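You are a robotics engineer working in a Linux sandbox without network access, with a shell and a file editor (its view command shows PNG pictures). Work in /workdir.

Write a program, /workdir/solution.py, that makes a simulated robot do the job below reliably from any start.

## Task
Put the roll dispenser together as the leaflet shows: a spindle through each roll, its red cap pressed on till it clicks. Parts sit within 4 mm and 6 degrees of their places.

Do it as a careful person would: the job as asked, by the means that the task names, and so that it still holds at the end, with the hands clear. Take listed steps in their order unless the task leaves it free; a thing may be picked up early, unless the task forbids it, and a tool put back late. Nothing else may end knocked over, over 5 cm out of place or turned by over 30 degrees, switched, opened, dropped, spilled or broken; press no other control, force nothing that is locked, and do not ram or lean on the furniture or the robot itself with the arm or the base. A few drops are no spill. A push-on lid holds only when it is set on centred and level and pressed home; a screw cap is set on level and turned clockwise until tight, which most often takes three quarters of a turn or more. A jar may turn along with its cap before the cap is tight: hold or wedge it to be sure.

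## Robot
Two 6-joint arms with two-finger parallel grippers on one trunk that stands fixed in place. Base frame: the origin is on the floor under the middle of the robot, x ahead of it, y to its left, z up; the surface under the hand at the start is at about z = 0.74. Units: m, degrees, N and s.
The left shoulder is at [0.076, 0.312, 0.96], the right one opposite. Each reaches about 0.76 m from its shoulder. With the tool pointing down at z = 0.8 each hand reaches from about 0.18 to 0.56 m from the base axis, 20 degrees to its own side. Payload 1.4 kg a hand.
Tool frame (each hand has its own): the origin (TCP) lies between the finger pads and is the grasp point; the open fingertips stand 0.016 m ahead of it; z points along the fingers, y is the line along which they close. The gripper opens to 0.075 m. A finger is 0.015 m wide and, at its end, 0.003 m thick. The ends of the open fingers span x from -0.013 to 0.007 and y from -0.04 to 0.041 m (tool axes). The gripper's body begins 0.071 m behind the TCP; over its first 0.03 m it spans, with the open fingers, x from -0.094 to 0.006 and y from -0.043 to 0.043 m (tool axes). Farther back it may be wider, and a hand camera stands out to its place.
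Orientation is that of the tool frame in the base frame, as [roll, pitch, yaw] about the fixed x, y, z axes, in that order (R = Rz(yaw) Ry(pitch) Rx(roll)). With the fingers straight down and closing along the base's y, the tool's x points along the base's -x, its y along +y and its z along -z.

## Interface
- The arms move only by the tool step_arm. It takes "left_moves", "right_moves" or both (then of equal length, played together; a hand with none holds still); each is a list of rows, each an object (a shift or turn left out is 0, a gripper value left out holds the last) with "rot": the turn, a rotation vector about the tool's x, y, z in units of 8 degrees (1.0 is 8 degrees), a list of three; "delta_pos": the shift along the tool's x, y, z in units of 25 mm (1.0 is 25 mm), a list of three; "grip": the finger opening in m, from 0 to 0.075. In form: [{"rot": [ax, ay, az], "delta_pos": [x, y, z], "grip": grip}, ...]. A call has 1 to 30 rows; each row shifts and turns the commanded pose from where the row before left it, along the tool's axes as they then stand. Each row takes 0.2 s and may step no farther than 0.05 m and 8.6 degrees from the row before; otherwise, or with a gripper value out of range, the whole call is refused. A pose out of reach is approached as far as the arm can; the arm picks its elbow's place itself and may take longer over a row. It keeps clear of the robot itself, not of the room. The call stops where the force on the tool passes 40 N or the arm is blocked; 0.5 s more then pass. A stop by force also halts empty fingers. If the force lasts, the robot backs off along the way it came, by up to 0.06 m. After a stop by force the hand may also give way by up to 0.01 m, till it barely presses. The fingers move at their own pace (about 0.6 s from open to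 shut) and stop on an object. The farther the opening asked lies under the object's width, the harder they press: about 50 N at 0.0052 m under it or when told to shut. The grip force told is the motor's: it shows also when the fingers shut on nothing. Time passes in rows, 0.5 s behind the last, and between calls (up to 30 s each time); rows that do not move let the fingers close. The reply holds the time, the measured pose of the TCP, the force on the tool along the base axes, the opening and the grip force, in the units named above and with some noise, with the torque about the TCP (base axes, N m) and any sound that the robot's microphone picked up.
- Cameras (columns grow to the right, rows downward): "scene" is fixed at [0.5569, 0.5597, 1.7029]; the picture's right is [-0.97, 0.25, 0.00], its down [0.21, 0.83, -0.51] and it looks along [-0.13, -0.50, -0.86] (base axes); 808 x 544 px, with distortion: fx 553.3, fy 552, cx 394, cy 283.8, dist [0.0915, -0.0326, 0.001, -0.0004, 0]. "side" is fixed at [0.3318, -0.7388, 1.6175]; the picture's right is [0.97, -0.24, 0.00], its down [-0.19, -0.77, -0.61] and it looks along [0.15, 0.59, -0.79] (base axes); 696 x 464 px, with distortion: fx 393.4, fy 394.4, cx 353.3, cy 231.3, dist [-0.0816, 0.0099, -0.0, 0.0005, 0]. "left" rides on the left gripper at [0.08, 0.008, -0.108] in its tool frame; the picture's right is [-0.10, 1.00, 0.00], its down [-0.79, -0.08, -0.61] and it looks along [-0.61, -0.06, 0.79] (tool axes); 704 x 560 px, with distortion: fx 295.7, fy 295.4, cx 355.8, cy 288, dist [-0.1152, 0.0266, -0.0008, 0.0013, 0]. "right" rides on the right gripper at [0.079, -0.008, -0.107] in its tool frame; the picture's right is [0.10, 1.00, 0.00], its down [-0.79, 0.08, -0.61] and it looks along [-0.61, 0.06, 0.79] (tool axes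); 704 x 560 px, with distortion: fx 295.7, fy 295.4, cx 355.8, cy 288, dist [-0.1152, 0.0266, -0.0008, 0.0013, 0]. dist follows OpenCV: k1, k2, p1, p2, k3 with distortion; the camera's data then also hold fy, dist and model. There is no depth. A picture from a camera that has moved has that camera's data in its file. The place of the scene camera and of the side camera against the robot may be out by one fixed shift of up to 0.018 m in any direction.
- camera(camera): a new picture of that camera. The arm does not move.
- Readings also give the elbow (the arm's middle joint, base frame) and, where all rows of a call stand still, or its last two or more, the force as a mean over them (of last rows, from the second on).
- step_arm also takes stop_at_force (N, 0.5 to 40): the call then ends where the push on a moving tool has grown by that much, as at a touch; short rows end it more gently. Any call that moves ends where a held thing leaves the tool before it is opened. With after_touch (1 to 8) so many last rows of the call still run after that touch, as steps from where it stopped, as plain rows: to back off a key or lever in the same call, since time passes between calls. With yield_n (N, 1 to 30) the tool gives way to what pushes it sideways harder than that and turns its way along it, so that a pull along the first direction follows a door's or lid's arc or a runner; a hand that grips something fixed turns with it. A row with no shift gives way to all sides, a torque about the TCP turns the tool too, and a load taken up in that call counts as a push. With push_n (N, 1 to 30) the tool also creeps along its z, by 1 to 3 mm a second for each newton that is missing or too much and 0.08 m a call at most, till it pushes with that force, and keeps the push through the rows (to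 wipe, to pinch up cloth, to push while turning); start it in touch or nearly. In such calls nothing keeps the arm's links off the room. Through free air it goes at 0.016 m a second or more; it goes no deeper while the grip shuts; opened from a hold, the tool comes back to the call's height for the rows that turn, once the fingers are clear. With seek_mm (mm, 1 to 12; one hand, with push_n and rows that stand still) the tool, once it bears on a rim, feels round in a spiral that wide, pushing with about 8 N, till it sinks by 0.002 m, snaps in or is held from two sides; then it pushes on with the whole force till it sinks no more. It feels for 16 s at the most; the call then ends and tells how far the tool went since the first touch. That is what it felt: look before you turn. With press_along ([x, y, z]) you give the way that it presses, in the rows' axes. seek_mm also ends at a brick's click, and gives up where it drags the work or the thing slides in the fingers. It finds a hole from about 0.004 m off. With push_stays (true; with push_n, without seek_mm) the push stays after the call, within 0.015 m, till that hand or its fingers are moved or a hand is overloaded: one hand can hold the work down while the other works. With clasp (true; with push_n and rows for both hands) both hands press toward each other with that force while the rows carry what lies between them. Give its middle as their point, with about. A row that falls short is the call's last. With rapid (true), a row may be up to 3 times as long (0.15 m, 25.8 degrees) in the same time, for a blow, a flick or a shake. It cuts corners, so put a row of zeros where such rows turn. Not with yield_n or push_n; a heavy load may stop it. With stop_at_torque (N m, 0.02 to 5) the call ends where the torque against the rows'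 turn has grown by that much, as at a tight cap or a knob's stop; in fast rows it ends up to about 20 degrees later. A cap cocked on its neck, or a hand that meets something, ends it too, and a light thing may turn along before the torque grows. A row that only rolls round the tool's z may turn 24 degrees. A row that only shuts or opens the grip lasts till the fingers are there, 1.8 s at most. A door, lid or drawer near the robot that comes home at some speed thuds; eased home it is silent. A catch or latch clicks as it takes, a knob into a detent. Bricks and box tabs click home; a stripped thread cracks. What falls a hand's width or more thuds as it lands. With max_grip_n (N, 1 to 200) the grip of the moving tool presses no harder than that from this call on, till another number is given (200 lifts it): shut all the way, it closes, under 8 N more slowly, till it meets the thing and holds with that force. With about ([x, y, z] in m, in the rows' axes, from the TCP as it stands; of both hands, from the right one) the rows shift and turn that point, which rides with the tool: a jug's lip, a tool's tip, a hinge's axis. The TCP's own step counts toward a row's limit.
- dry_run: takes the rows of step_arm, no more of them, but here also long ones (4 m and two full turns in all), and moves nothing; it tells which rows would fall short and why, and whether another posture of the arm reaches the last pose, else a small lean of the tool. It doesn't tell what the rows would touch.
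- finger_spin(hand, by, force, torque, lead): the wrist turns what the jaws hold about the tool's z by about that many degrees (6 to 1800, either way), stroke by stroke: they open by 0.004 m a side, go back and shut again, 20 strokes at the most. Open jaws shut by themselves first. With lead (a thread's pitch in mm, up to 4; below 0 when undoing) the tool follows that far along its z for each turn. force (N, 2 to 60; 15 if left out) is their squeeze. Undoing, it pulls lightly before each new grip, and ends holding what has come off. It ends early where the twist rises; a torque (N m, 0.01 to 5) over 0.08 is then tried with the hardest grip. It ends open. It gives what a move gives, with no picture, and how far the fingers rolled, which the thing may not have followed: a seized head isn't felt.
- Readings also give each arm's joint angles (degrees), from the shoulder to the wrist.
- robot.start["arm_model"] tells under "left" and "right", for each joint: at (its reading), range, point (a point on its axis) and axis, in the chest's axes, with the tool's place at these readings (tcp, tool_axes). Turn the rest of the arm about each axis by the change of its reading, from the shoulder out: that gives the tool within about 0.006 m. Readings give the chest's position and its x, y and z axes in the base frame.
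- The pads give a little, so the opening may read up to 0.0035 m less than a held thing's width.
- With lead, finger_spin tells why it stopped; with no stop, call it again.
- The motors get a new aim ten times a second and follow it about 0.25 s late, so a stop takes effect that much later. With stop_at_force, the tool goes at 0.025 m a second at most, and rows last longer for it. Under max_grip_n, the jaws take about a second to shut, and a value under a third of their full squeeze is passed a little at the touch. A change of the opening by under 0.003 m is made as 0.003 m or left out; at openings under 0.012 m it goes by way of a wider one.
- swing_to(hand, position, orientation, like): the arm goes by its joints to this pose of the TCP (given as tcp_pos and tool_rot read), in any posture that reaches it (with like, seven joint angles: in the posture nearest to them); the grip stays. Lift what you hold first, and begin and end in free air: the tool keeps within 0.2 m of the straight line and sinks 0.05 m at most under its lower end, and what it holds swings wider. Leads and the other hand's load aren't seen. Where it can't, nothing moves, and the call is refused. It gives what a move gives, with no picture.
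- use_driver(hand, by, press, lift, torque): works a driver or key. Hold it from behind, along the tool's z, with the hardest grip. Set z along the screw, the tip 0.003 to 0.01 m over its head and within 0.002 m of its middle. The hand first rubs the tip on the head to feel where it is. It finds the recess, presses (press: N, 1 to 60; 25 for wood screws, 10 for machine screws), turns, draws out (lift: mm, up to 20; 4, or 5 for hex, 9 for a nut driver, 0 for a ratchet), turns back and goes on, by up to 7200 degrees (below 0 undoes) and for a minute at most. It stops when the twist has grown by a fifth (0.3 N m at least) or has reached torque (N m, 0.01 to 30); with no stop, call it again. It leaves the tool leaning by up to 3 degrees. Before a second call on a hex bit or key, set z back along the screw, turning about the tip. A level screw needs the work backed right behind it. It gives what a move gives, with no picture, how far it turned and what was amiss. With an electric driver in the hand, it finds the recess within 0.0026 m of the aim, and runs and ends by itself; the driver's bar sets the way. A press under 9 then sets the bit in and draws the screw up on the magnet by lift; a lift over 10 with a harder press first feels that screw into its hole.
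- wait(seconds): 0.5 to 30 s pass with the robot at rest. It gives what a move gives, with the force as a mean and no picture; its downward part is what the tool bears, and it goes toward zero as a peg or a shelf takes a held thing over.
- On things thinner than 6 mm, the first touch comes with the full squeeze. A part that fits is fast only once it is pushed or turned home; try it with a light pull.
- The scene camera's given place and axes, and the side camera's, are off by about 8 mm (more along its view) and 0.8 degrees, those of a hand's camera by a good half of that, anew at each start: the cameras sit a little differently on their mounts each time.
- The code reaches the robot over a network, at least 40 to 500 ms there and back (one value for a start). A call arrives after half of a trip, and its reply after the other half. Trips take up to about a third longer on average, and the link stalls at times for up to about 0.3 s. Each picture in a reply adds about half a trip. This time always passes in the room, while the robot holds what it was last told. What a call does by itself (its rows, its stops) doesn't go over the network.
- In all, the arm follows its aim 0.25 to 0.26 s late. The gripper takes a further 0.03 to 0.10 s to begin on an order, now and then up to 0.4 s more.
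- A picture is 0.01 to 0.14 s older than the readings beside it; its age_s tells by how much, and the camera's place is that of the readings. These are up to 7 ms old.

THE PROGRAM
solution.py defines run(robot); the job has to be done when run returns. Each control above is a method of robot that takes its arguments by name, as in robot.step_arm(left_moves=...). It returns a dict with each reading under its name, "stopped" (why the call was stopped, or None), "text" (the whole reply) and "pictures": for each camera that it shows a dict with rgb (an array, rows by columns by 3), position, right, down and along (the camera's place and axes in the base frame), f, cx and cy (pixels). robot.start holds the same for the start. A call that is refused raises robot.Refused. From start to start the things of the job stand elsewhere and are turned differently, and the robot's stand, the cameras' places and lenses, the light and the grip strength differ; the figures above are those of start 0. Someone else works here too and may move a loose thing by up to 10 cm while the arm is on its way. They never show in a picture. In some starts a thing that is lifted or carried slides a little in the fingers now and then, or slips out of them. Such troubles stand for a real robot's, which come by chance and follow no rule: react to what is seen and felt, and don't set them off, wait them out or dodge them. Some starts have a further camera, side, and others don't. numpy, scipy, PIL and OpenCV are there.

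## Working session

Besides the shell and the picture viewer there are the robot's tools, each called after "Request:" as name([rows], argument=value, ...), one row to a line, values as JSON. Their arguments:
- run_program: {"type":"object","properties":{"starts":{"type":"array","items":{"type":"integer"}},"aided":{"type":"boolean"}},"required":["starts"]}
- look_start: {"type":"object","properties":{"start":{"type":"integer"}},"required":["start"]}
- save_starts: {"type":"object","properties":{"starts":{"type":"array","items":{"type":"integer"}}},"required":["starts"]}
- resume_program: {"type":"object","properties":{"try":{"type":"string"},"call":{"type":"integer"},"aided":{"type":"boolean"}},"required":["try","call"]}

Start 0 reads:
time: 0.0
left_tcp_pos: [0.2436, 0.481, 1.0213]
left_tool_rot: [179.6, 0.0, -179.8]
left_wrist_force: [0.6, -0.3, -0.6]
left_ft_torque: [0.05, 0.02, 0.0]
left_width: 0.075
left_finger_force: 0.0
left_joint angles: [-38.3, 4.5, 0.0, 90.4, 84.8, 90.4, -38.1]
left_elbow: [0.0918, 0.3252, 1.223]
right_tcp_pos: [0.3199, -0.0954, 0.9643]
right_tool_rot: [179.5, 0.0, -179.8]
right_wrist_force: [-0.9, -1.3, 0.1]
right_ft_torque: [-0.02, 0.01, -0.02]
right_width: 0.075
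right_finger_force: 0.1
right_joint angles: [33.8, 20.6, 0.0, 83.7, 75.4, 89.6, 33.6]
right_elbow: [0.1539, -0.2371, 1.207]
chest position: [-0.0, -0.0001, 0.96]
chest axes: [[1.0, 0.0, 0.0], [0.0, 1.0, 0.0], [0.0, 0.0, 1.0]]
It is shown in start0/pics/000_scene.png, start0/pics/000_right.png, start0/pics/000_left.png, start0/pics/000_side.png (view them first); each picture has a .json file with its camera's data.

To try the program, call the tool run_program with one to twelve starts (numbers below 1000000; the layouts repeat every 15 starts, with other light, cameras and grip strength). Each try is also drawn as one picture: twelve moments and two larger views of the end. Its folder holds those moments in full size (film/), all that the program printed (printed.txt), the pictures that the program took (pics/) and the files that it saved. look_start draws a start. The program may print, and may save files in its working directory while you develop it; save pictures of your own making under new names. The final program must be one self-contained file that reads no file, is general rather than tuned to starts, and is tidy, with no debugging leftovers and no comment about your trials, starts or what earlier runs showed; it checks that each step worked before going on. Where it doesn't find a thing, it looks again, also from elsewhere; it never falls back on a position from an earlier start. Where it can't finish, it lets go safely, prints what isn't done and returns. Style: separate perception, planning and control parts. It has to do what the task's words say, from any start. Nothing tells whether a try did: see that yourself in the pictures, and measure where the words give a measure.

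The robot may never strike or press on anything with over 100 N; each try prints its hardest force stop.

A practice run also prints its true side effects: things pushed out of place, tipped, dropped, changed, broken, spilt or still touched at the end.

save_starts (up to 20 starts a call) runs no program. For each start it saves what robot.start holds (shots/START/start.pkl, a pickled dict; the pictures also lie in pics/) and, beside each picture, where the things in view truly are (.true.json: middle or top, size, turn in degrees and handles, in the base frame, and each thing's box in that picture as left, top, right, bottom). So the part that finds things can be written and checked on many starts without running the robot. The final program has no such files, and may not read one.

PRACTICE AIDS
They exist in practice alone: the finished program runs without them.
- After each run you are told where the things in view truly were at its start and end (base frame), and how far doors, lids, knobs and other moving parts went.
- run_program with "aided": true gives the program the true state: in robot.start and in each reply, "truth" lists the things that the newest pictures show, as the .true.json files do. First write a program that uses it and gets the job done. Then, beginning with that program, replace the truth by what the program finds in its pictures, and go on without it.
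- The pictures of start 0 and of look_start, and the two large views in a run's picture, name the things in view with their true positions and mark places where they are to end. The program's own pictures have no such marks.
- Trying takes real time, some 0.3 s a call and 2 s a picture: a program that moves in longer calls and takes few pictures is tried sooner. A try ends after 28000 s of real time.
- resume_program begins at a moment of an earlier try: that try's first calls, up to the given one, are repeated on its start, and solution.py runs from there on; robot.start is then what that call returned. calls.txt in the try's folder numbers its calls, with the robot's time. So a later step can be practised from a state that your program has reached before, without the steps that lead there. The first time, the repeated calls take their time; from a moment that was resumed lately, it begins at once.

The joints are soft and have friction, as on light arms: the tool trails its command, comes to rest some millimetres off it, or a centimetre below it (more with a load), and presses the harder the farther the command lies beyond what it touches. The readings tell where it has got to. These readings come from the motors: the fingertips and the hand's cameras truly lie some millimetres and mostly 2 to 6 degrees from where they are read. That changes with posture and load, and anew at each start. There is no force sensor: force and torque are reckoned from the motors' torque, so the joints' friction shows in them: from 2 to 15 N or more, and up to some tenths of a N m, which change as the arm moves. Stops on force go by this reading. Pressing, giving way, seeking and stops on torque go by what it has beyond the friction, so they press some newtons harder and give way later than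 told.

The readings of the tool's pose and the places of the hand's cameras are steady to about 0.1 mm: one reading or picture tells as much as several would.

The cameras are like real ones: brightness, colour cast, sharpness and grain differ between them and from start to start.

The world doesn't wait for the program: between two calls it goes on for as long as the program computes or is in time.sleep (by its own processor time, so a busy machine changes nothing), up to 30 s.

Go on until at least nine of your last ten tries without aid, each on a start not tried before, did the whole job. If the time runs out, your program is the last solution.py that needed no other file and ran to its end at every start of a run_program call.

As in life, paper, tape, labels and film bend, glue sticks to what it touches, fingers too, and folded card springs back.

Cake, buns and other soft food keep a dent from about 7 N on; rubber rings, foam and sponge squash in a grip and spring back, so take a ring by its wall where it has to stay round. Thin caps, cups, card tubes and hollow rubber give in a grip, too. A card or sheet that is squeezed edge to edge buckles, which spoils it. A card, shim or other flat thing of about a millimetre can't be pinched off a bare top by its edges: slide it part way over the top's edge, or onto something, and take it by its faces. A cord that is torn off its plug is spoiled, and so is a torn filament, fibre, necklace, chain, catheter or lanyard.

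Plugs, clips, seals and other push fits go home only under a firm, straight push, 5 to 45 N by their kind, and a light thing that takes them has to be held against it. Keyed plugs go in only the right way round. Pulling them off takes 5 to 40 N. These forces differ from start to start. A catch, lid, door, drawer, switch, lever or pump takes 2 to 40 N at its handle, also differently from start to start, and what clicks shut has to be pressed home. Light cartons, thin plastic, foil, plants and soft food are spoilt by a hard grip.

```bash
cd /workdir; ls -laR . | head -50; for f in start0/pics/*.json; do echo $f; cat $f; echo; done; nproc; free -g; python3 -c "import cv2, scipy, numpy; print(cv2.__version__, scipy.__version__, numpy.__version__)"; pip list 2>/dev/null
```

```text
.:
total 16
drwxr-xr-x  4 agent agent 4096 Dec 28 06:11 .
drwxr-xr-x 22 root  root  4096 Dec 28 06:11 ..
drwxr-xr-x  2 agent agent 4096 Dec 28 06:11 pics
drwxr-xr-x  3 agent agent 4096 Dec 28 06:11 start0

./pics:
total 8
drwxr-xr-x 2 agent agent 4096 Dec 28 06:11 .
drwxr-xr-x 4 agent agent 4096 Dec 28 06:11 ..

./start0:
total 12
drwxr-xr-x 3 agent agent 4096 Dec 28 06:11 .
drwxr-xr-x 4 agent agent 4096 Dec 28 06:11 ..
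drwxr-xr-x 2 agent agent 4096 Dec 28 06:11 pics

./start0/pics:
total 2120
drwxr-xr-x 2 agent agent   4096 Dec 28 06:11 .
drwxr-xr-x 3 agent agent   4096 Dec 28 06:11 ..
-rw-r--r-- 1 agent agent    276 Jan  1  1970 000_left.json
-rw-r--r-- 1 agent agent 591770 Jan  1  1970 000_left.png
-rw-r--r-- 1 agent agent    277 Jan  1  1970 000_right.json
-rw-r--r-- 1 agent agent 460796 Jan  1  1970 000_right.png
-rw-r--r-- 1 agent agent    276 Jan  1  1970 000_scene.json
-rw-r--r-- 1 agent agent 645431 Jan  1  1970 000_scene.png
-rw-r--r-- 1 agent agent    274 Jan  1  1970 000_side.json
-rw-r--r-- 1 agent agent 441022 Jan  1  1970 000_side.png
start0/pics/000_left.json
{"position": [0.1634, 0.488, 1.1298], "right": [0.0931, 0.9957, 0.008], "down": [0.7872, -0.0786, 0.6116], "along": [0.6095, -0.0507, -0.7911], "f": 295.7, "cx": 355.8, "cy": 288.0, "fy": 295.4, "dist": [-0.1152, 0.0266, -0.0008, 0.0013, 0], "model": "radial", "age_s": 0.101}
start0/pics/000_right.json
{"position": [0.2409, -0.1039, 1.0719], "right": [-0.1016, 0.9948, 0.0079], "down": [0.7854, 0.0754, 0.6144], "along": [0.6105, 0.0686, -0.789], "f": 295.7, "cx": 355.8, "cy": 288.0, "fy": 295.4, "dist": [-0.1152, 0.0266, -0.0008, 0.0013, 0], "model": "radial", "age_s": 0.087}
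start0/pics/000_scene.json
{"position": [0.5569, 0.5597, 1.7029], "right": [-0.9686, 0.2487, 0.0], "down": [0.2136, 0.8319, -0.5122], "along": [-0.1274, -0.4961, -0.8589], "f": 553.3, "cx": 394.0, "cy": 283.8, "fy": 552.0, "dist": [0.0915, -0.0326, 0.001, -0.0004, 0], "model": "radial", "age_s": 0.084}
start0/pics/000_side.json
{"position": [0.3318, -0.7388, 1.6175], "right": [0.9701, -0.2427, 0.0], "down": [-0.1929, -0.771, -0.6069], "along": [0.1473, 0.5888, -0.7947], "f": 393.4, "cx": 353.3, "cy": 231.3, "fy": 394.4, "dist": [-0.0816, 0.0099, -0.0, 0.0005, 0], "model": "radial", "age_s": 0.098}
2
               total        used        free      shared  buff/cache   available
Mem:               3           0           3           0           0           3
Swap:              0           0           0
4.12.0 1.16.1 2.3.5
```

View /workdir/start0/pics/000_scene.png

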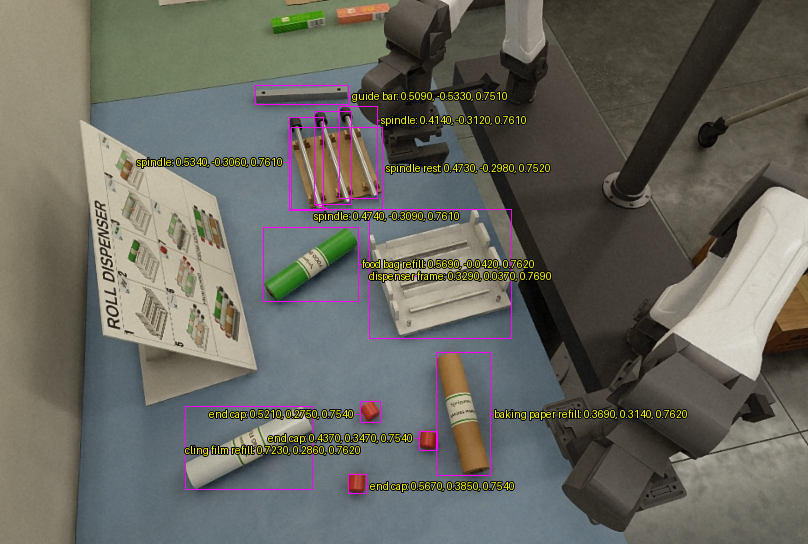

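View /workdir/start0/pics/000_right.png

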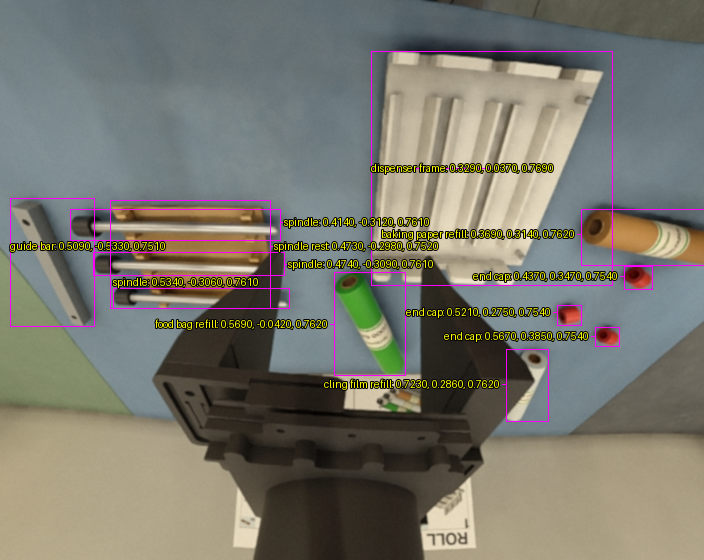

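View /workdir/start0/pics/000_left.png

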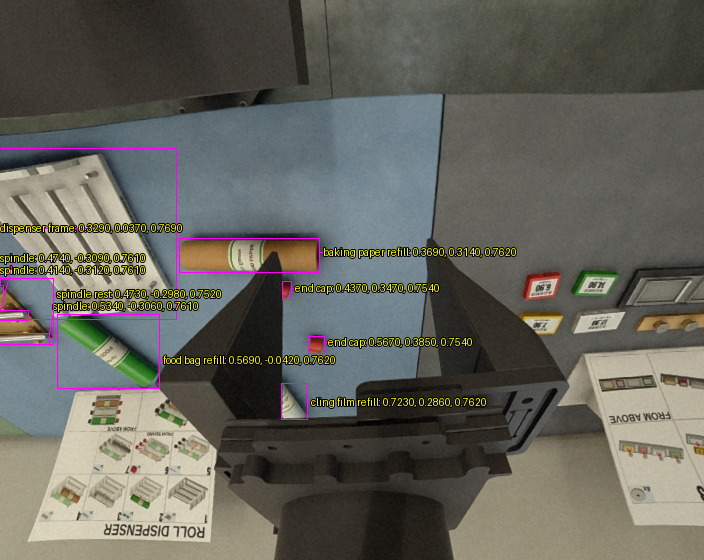

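View /workdir/start0/pics/000_side.png

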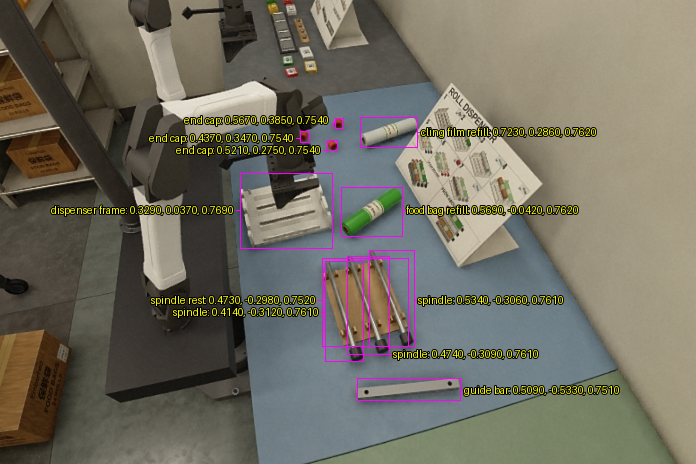

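Request:
save_starts(starts=[0,1,2,3,4,5,6,7,8,9,10,11,12,13,14])

```text
shots/0: start.pkl, pics/000_scene.true.json, pics/000_right.true.json, pics/000_left.true.json, pics/000_side.true.json
shots/1: start.pkl, pics/000_scene.true.json, pics/000_right.true.json, pics/000_left.true.json, pics/000_side.true.json
shots/2: start.pkl, pics/000_scene.true.json, pics/000_right.true.json, pics/000_left.true.json, pics/000_side.true.json
shots/3: start.pkl, pics/000_scene.true.json, pics/000_right.true.json, pics/000_left.true.json, pics/000_side.true.json
shots/4: start.pkl, pics/000_scene.true.json, pics/000_right.true.json, pics/000_left.true.json, pics/000_side.true.json
shots/5: start.pkl, pics/000_scene.true.json, pics/000_right.true.json, pics/000_left.true.json, pics/000_side.true.json
shots/6: start.pkl, pics/000_scene.true.json, pics/000_right.true.json, pics/000_left.true.json, pics/000_side.true.json
shots/7: start.pkl, pics/000_scene.true.json, pics/000_right.true.json, pics/000_left.true.json, pics/000_side.true.json
shots/8: start.pkl, pics/000_scene.true.json, pics/000_right.true.json, pics/000_left.true.json, pics/000_side.true.json
shots/9: start.pkl, pics/000_scene.true.json, pics/000_right.true.json, pics/000_left.true.json, pics/000_side.true.json
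shots/10: start.pkl, pics/000_scene.true.json, pics/000_right.true.json, pics/000_left.true.json, pics/000_side.true.json
shots/11: start.pkl, pics/000_scene.true.json, pics/000_right.true.json, pics/000_left.true.json, pics/000_side.true.json
shots/12: start.pkl, pics/000_scene.true.json, pics/000_right.true.json, pics/000_left.true.json, pics/000_side.true.json
shots/13: start.pkl, pics/000_scene.true.json, pics/000_right.true.json, pics/000_left.true.json, pics/000_side.true.json
shots/14: start.pkl, pics/000_scene.true.json, pics/000_right.true.json, pics/000_left.true.json, pics/000_side.true.json
```

```bash
cd /workdir; ls shots/0 shots/0/pics; cat shots/0/pics/000_scene.true.json; echo; python3 -c "
import pickle,pprint
s=pickle.load(open('shots/0/start.pkl','rb'))
for k,v in s.items():
    if k=='pictures':
        for c,p in v.items():
            print(c,{a:(b if a!='rgb' else b.shape) for a,b in p.items()})
    else: print(k, repr(v))
"
```

```text
shots/0:
pics
start.pkl

shots/0/pics:
000_left.json
000_left.png
000_left.true.json
000_right.json
000_right.png
000_right.true.json
000_scene.json
000_scene.png
000_scene.true.json
000_side.json
000_side.png
000_side.true.json
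{"time_s": 0.0, "things": [{"name": "dispenser frame", "centre": [0.329, 0.037, 0.769], "size": [0.226, 0.208, 0.058], "yaw": -177.0, "tilt": 0, "foot_top_z": [0.74, 0.798], "box": [369, 209, 511, 338]}, {"name": "baking paper refill", "centre": [0.369, 0.314, 0.762], "size": [0.2, 0.044, 0.044], "yaw": -93.0, "tilt": 0, "foot_top_z": [0.74, 0.784], "box": [436, 352, 490, 475]}, {"name": "cling film refill", "centre": [0.723, 0.286, 0.762], "size": [0.2, 0.044, 0.044], "yaw": 14.0, "tilt": 0, "foot_top_z": [0.74, 0.784], "box": [185, 406, 312, 489]}, {"name": "food bag refill", "centre": [0.569, -0.042, 0.762], "size": [0.2, 0.044, 0.044], "yaw": 27.0, "tilt": 0, "foot_top_z": [0.74, 0.784], "box": [263, 227, 358, 301]}, {"name": "spindle", "centre": [0.414, -0.312, 0.761], "size": [0.028, 0.028, 0.266], "yaw": 3.0, "tilt": 90, "foot_top_z": [0.746, 0.776], "box": [339, 106, 377, 198]}, {"name": "spindle", "centre": [0.474, -0.309, 0.761], "size": [0.028, 0.028, 0.266], "yaw": 3.0, "tilt": 90, "foot_top_z": [0.746, 0.776], "box": [314, 111, 351, 204]}, {"name": "spindle", "centre": [0.534, -0.306, 0.761], "size": [0.028, 0.028, 0.266], "yaw": 3.0, "tilt": 90, "foot_top_z": [0.746, 0.776], "box": [289, 117, 323, 210]}, {"name": "guide bar", "centre": [0.509, -0.533, 0.751], "size": [0.22, 0.02, 0.022], "yaw": 171.0, "tilt": 0, "foot_top_z": [0.74, 0.762], "box": [255, 85, 348, 104]}, {"name": "end cap", "centre": [0.521, 0.275, 0.754], "size": [0.028, 0.028, 0.024], "yaw": 19.0, "tilt": 90, "foot_top_z": [0.738, 0.77], "box": [360, 401, 380, 422]}, {"name": "end cap", "centre": [0.437, 0.347, 0.754], "size": [0.028, 0.028, 0.024], "yaw": -22.0, "tilt": 90, "foot_top_z": [0.738, 0.77], "box": [419, 431, 437, 450]}, {"name": "end cap", "centre": [0.567, 0.385, 0.754], "size":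 [0.028, 0.028, 0.024], "yaw": -16.0, "tilt": 90, "foot_top_z": [0.738, 0.77], "box": [348, 474, 366, 493]}, {"name": "spindle rest", "centre": [0.473, -0.298, 0.752], "size": [0.2, 0.16, 0.024], "yaw": -87.0, "tilt": 0, "foot_top_z": [0.74, 0.764], "box": [291, 127, 382, 209]}]}
stopped None
text 'time: 0.0\nleft_tcp_pos: [0.2436, 0.481, 1.0213]\nleft_tool_rot: [179.6, 0.0, -179.8]\nleft_wrist_force: [0.6, -0.3, -0.6]\nleft_ft_torque: [0.05, 0.02, 0.0]\nleft_width: 0.075\nleft_finger_force: 0.0\nleft_joint angles: [-38.3, 4.5, 0.0, 90.4, 84.8, 90.4, -38.1]\nleft_elbow: [0.0918, 0.3252, 1.223]\nright_tcp_pos: [0.3199, -0.0954, 0.9643]\nright_tool_rot: [179.5, 0.0, -179.8]\nright_wrist_force: [-0.9, -1.3, 0.1]\nright_ft_torque: [-0.02, 0.01, -0.02]\nright_width: 0.075\nright_finger_force: 0.1\nright_joint angles: [33.8, 20.6, 0.0, 83.7, 75.4, 89.6, 33.6]\nright_elbow: [0.1539, -0.2371, 1.207]\nchest position: [-0.0, -0.0001, 0.96]\nchest axes: [[1.0, 0.0, 0.0], [0.0, 1.0, 0.0], [0.0, 0.0, 1.0]]'
time 0.0
left_tcp_pos [0.2436, 0.481, 1.0213]
left_tool_rot [179.6, 0.0, -179.8]
left_wrist_force [0.6, -0.3, -0.6]
left_ft_torque [0.05, 0.02, 0.0]
left_width 0.075
left_finger_force 0.0
left_joint angles [-38.3, 4.5, 0.0, 90.4, 84.8, 90.4, -38.1]
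left_elbow [0.0918, 0.3252, 1.223]
right_tcp_pos [0.3199, -0.0954, 0.9643]
right_tool_rot [179.5, 0.0, -179.8]
right_wrist_force [-0.9, -1.3, 0.1]
right_ft_torque [-0.02, 0.01, -0.02]
right_width 0.075
right_finger_force 0.1
right_joint angles [33.8, 20.6, 0.0, 83.7, 75.4, 89.6, 33.6]
right_elbow [0.1539, -0.2371, 1.207]
chest position [-0.0, -0.0001, 0.96]
chest axes [[1.0, 0.0, 0.0], [0.0, 1.0, 0.0], [0.0, 0.0, 1.0]]
scene {'position': array([0.5569, 0.5597, 1.7029]), 'right': array([-0.9686,  0.2487,  0.    ]), 'down': array([ 0.2136,  0.8319, -0.5122]), 'along': array([-0.1274, -0.4961, -0.8589]), 'f': 553.3, 'cx': 394.0, 'cy': 283.8, 'fy': 552.0, 'dist': array([ 0.0915, -0.0326,  0.001 , -0.0004,  0.    ]), 'model': 'radial', 'age_s': 0.084, 'rgb': (544, 808, 3)}
right {'position': array([ 0.2409, -0.1039,  1.0719]), 'right': array([-0.1016,  0.9948,  0.0079]), 'down': array([0.7854, 0.0754, 0.6144]), 'along': array([ 0.6105,  0.0686, -0.789 ]), 'f': 295.7, 'cx': 355.8, 'cy': 288.0, 'fy': 295.4, 'dist': array([-0.1152,  0.0266, -0.0008,  0.0013,  0.    ]), 'model': 'radial', 'age_s': 0.087, 'rgb': (560, 704, 3)}
left {'position': array([0.1634, 0.488 , 1.1298]), 'right': array([0.0931, 0.9957, 0.008 ]), 'down': array([ 0.7872, -0.0786,  0.6116]), 'along': array([ 0.6095, -0.0507, -0.7911]), 'f': 295.7, 'cx': 355.8, 'cy': 288.0, 'fy': 295.4, 'dist': array([-0.1152,  0.0266, -0.0008,  0.0013,  0.    ]), 'model': 'radial', 'age_s': 0.101, 'rgb': (560, 704, 3)}
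side {'position': array([ 0.3318, -0.7388,  1.6175]), 'right': array([ 0.9701, -0.2427,  0.    ]), 'down': array([-0.1929, -0.771 , -0.6069]), 'along': array([ 0.1473,  0.5888, -0.7947]), 'f': 393.4, 'cx': 353.3, 'cy': 231.3, 'fy': 394.4, 'dist': array([-0.0816,  0.0099, -0.    ,  0.0005,  0.    ]), 'model': 'radial', 'age_s': 0.098, 'rgb': (464, 696, 3)}
arm_model {'left': {'at': [-38.31, 4.53, 0.0, 90.43, 84.79, 90.36, -38.1], 'range': [[-148.0, 173.0], [-88.0, 118.0], [0.0, 0.0], [2.0, 175.0], [-88.0, 88.0], [2.0, 178.0], [-118.0, 118.0]], 'point': [[0.06, 0.3, -0.0409], [0.0757, 0.3124, 0.0], [0.0757, 0.3124, 0.0], [0.0921, 0.3253, 0.2632], [0.2877, 0.4798, 0.3018], [0.3189, 0.5045, 0.2279], [0.2879, 0.4803, 0.1925]], 'axis': [[0.0, 0.0, -1.0], [-0.6199, 0.7847, 0.0], [0.0, 0.0, 0.0], [-0.6199, 0.7847, 0.0], [-0.6199, 0.7847, 0.0], [0.7847, 0.6199, 0.0043], [0.0005, -0.0076, 1.0]], 'slides': [False, False, False, False, False, False, False], 'tcp': [0.2438, 0.4811, 0.0615], 'tool_axes': [[-1.0, -0.0038, 0.0005], [-0.0038, 1.0, 0.0076], [-0.0005, 0.0076, -1.0]]}, 'right': {'at': [33.79, 20.62, 0.0, 83.7, 75.39, 89.63, 33.59], 'range': [[-148.0, 173.0], [-88.0, 118.0], [0.0, 0.0], [2.0, 175.0], [-88.0, 88.0], [2.0, 178.0], [-118.0, 118.0]], 'point': [[0.06, -0.3, -0.0409], [0.0766, -0.2889, 0.0], [0.0766, -0.2889, 0.0], [0.1539, -0.2372, 0.2471], [0.3635, -0.0969, 0.2446], [0.3966, -0.0747, 0.1708], [0.3638, -0.0964, 0.1353]], 'axis': [[0.0, 0.0, 1.0], [-0.5562, 0.831, 0.0], [0.0, 0.0, 0.0], [-0.5562, 0.831, 0.0], [-0.5562, 0.831, 0.0], [-0.831, -0.5562, -0.0051], [0.0007, 0.0081, -1.0]], 'slides': [False, False, False, False, False, False, False], 'tcp': [0.3199, -0.0955, 0.0043], 'tool_axes': [[-1.0, -0.0036, -0.0007], [-0.0036, 1.0, 0.0081], [0.0007, 0.0081, -1.0]]}}
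```

```bash
cd /workdir; mkdir -p v; python3 -c "
import pickle,cv2,numpy as np
ims=[]
for i in range(15):
    s=pickle.load(open(f'shots/{i}/start.pkl','rb'))
    im=s['pictures']['scene']['rgb'][:,:,::-1].copy()
    print(i,im.shape,list(s['pictures']), s['pictures']['scene']['position'], s['pictures']['scene']['f'])
    im=cv2.resize(im,(808,544))
    cv2.putText(im,str(i),(10,30),0,1,(0,255,255),2)
    ims.append(im)
ims.append(ims[0]*0)
for k in range(4):
    cv2.imwrite(f'v/m{k}.png',np.vstack([np.hstack(ims[4*k:4*k+2]),np.hstack(ims[4*k+2:4*k+4])]))
"
```

```text
0 (544, 808, 3) ['scene', 'right', 'left', 'side'] [0.5569 0.5597 1.7029] 553.3
1 (544, 808, 3) ['scene', 'right', 'left', 'side'] [0.3982 1.0691 1.4649] 526.5
2 (544, 808, 3) ['scene', 'right', 'left', 'side'] [0.6898 0.7055 1.5212] 614.5
3 (544, 808, 3) ['scene', 'right', 'left', 'side'] [0.254  0.7678 1.5418] 537.5
4 (544, 808, 3) ['scene', 'right', 'left', 'side'] [-0.0577 -0.796   1.4982] 490.6
5 (544, 808, 3) ['scene', 'right', 'left', 'side'] [ 0.2832 -1.0959  1.5066] 507.6
6 (544, 808, 3) ['scene', 'right', 'left', 'side'] [ 0.7411 -0.934   1.6364] 742.9
7 (544, 808, 3) ['scene', 'right', 'left', 'side'] [ 0.2253 -0.9672  1.7744] 683.1
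8 (544, 808, 3) ['scene', 'right', 'left', 'side'] [ 0.7215 -0.5297  1.5715] 478.0
9 (544, 808, 3) ['scene', 'right', 'left', 'side'] [-0.1953  1.2868  2.005 ] 742.9
10 (544, 808, 3) ['scene', 'right', 'left', 'side'] [0.2083 1.0673 1.4345] 583.0
11 (544, 808, 3) ['scene', 'right', 'left', 'side'] [ 0.3286 -1.0312  1.4241] 530.4
12 (544, 808, 3) ['scene', 'right', 'left', 'side'] [-0.1343  1.0647  2.1704] 742.9
13 (544, 808, 3) ['scene', 'right', 'left', 'side'] [0.8172 0.8386 1.3933] 637.0
14 (544, 808, 3) ['scene', 'right', 'left', 'side'] [ 0.7974 -0.9175  1.5925] 518.0
```

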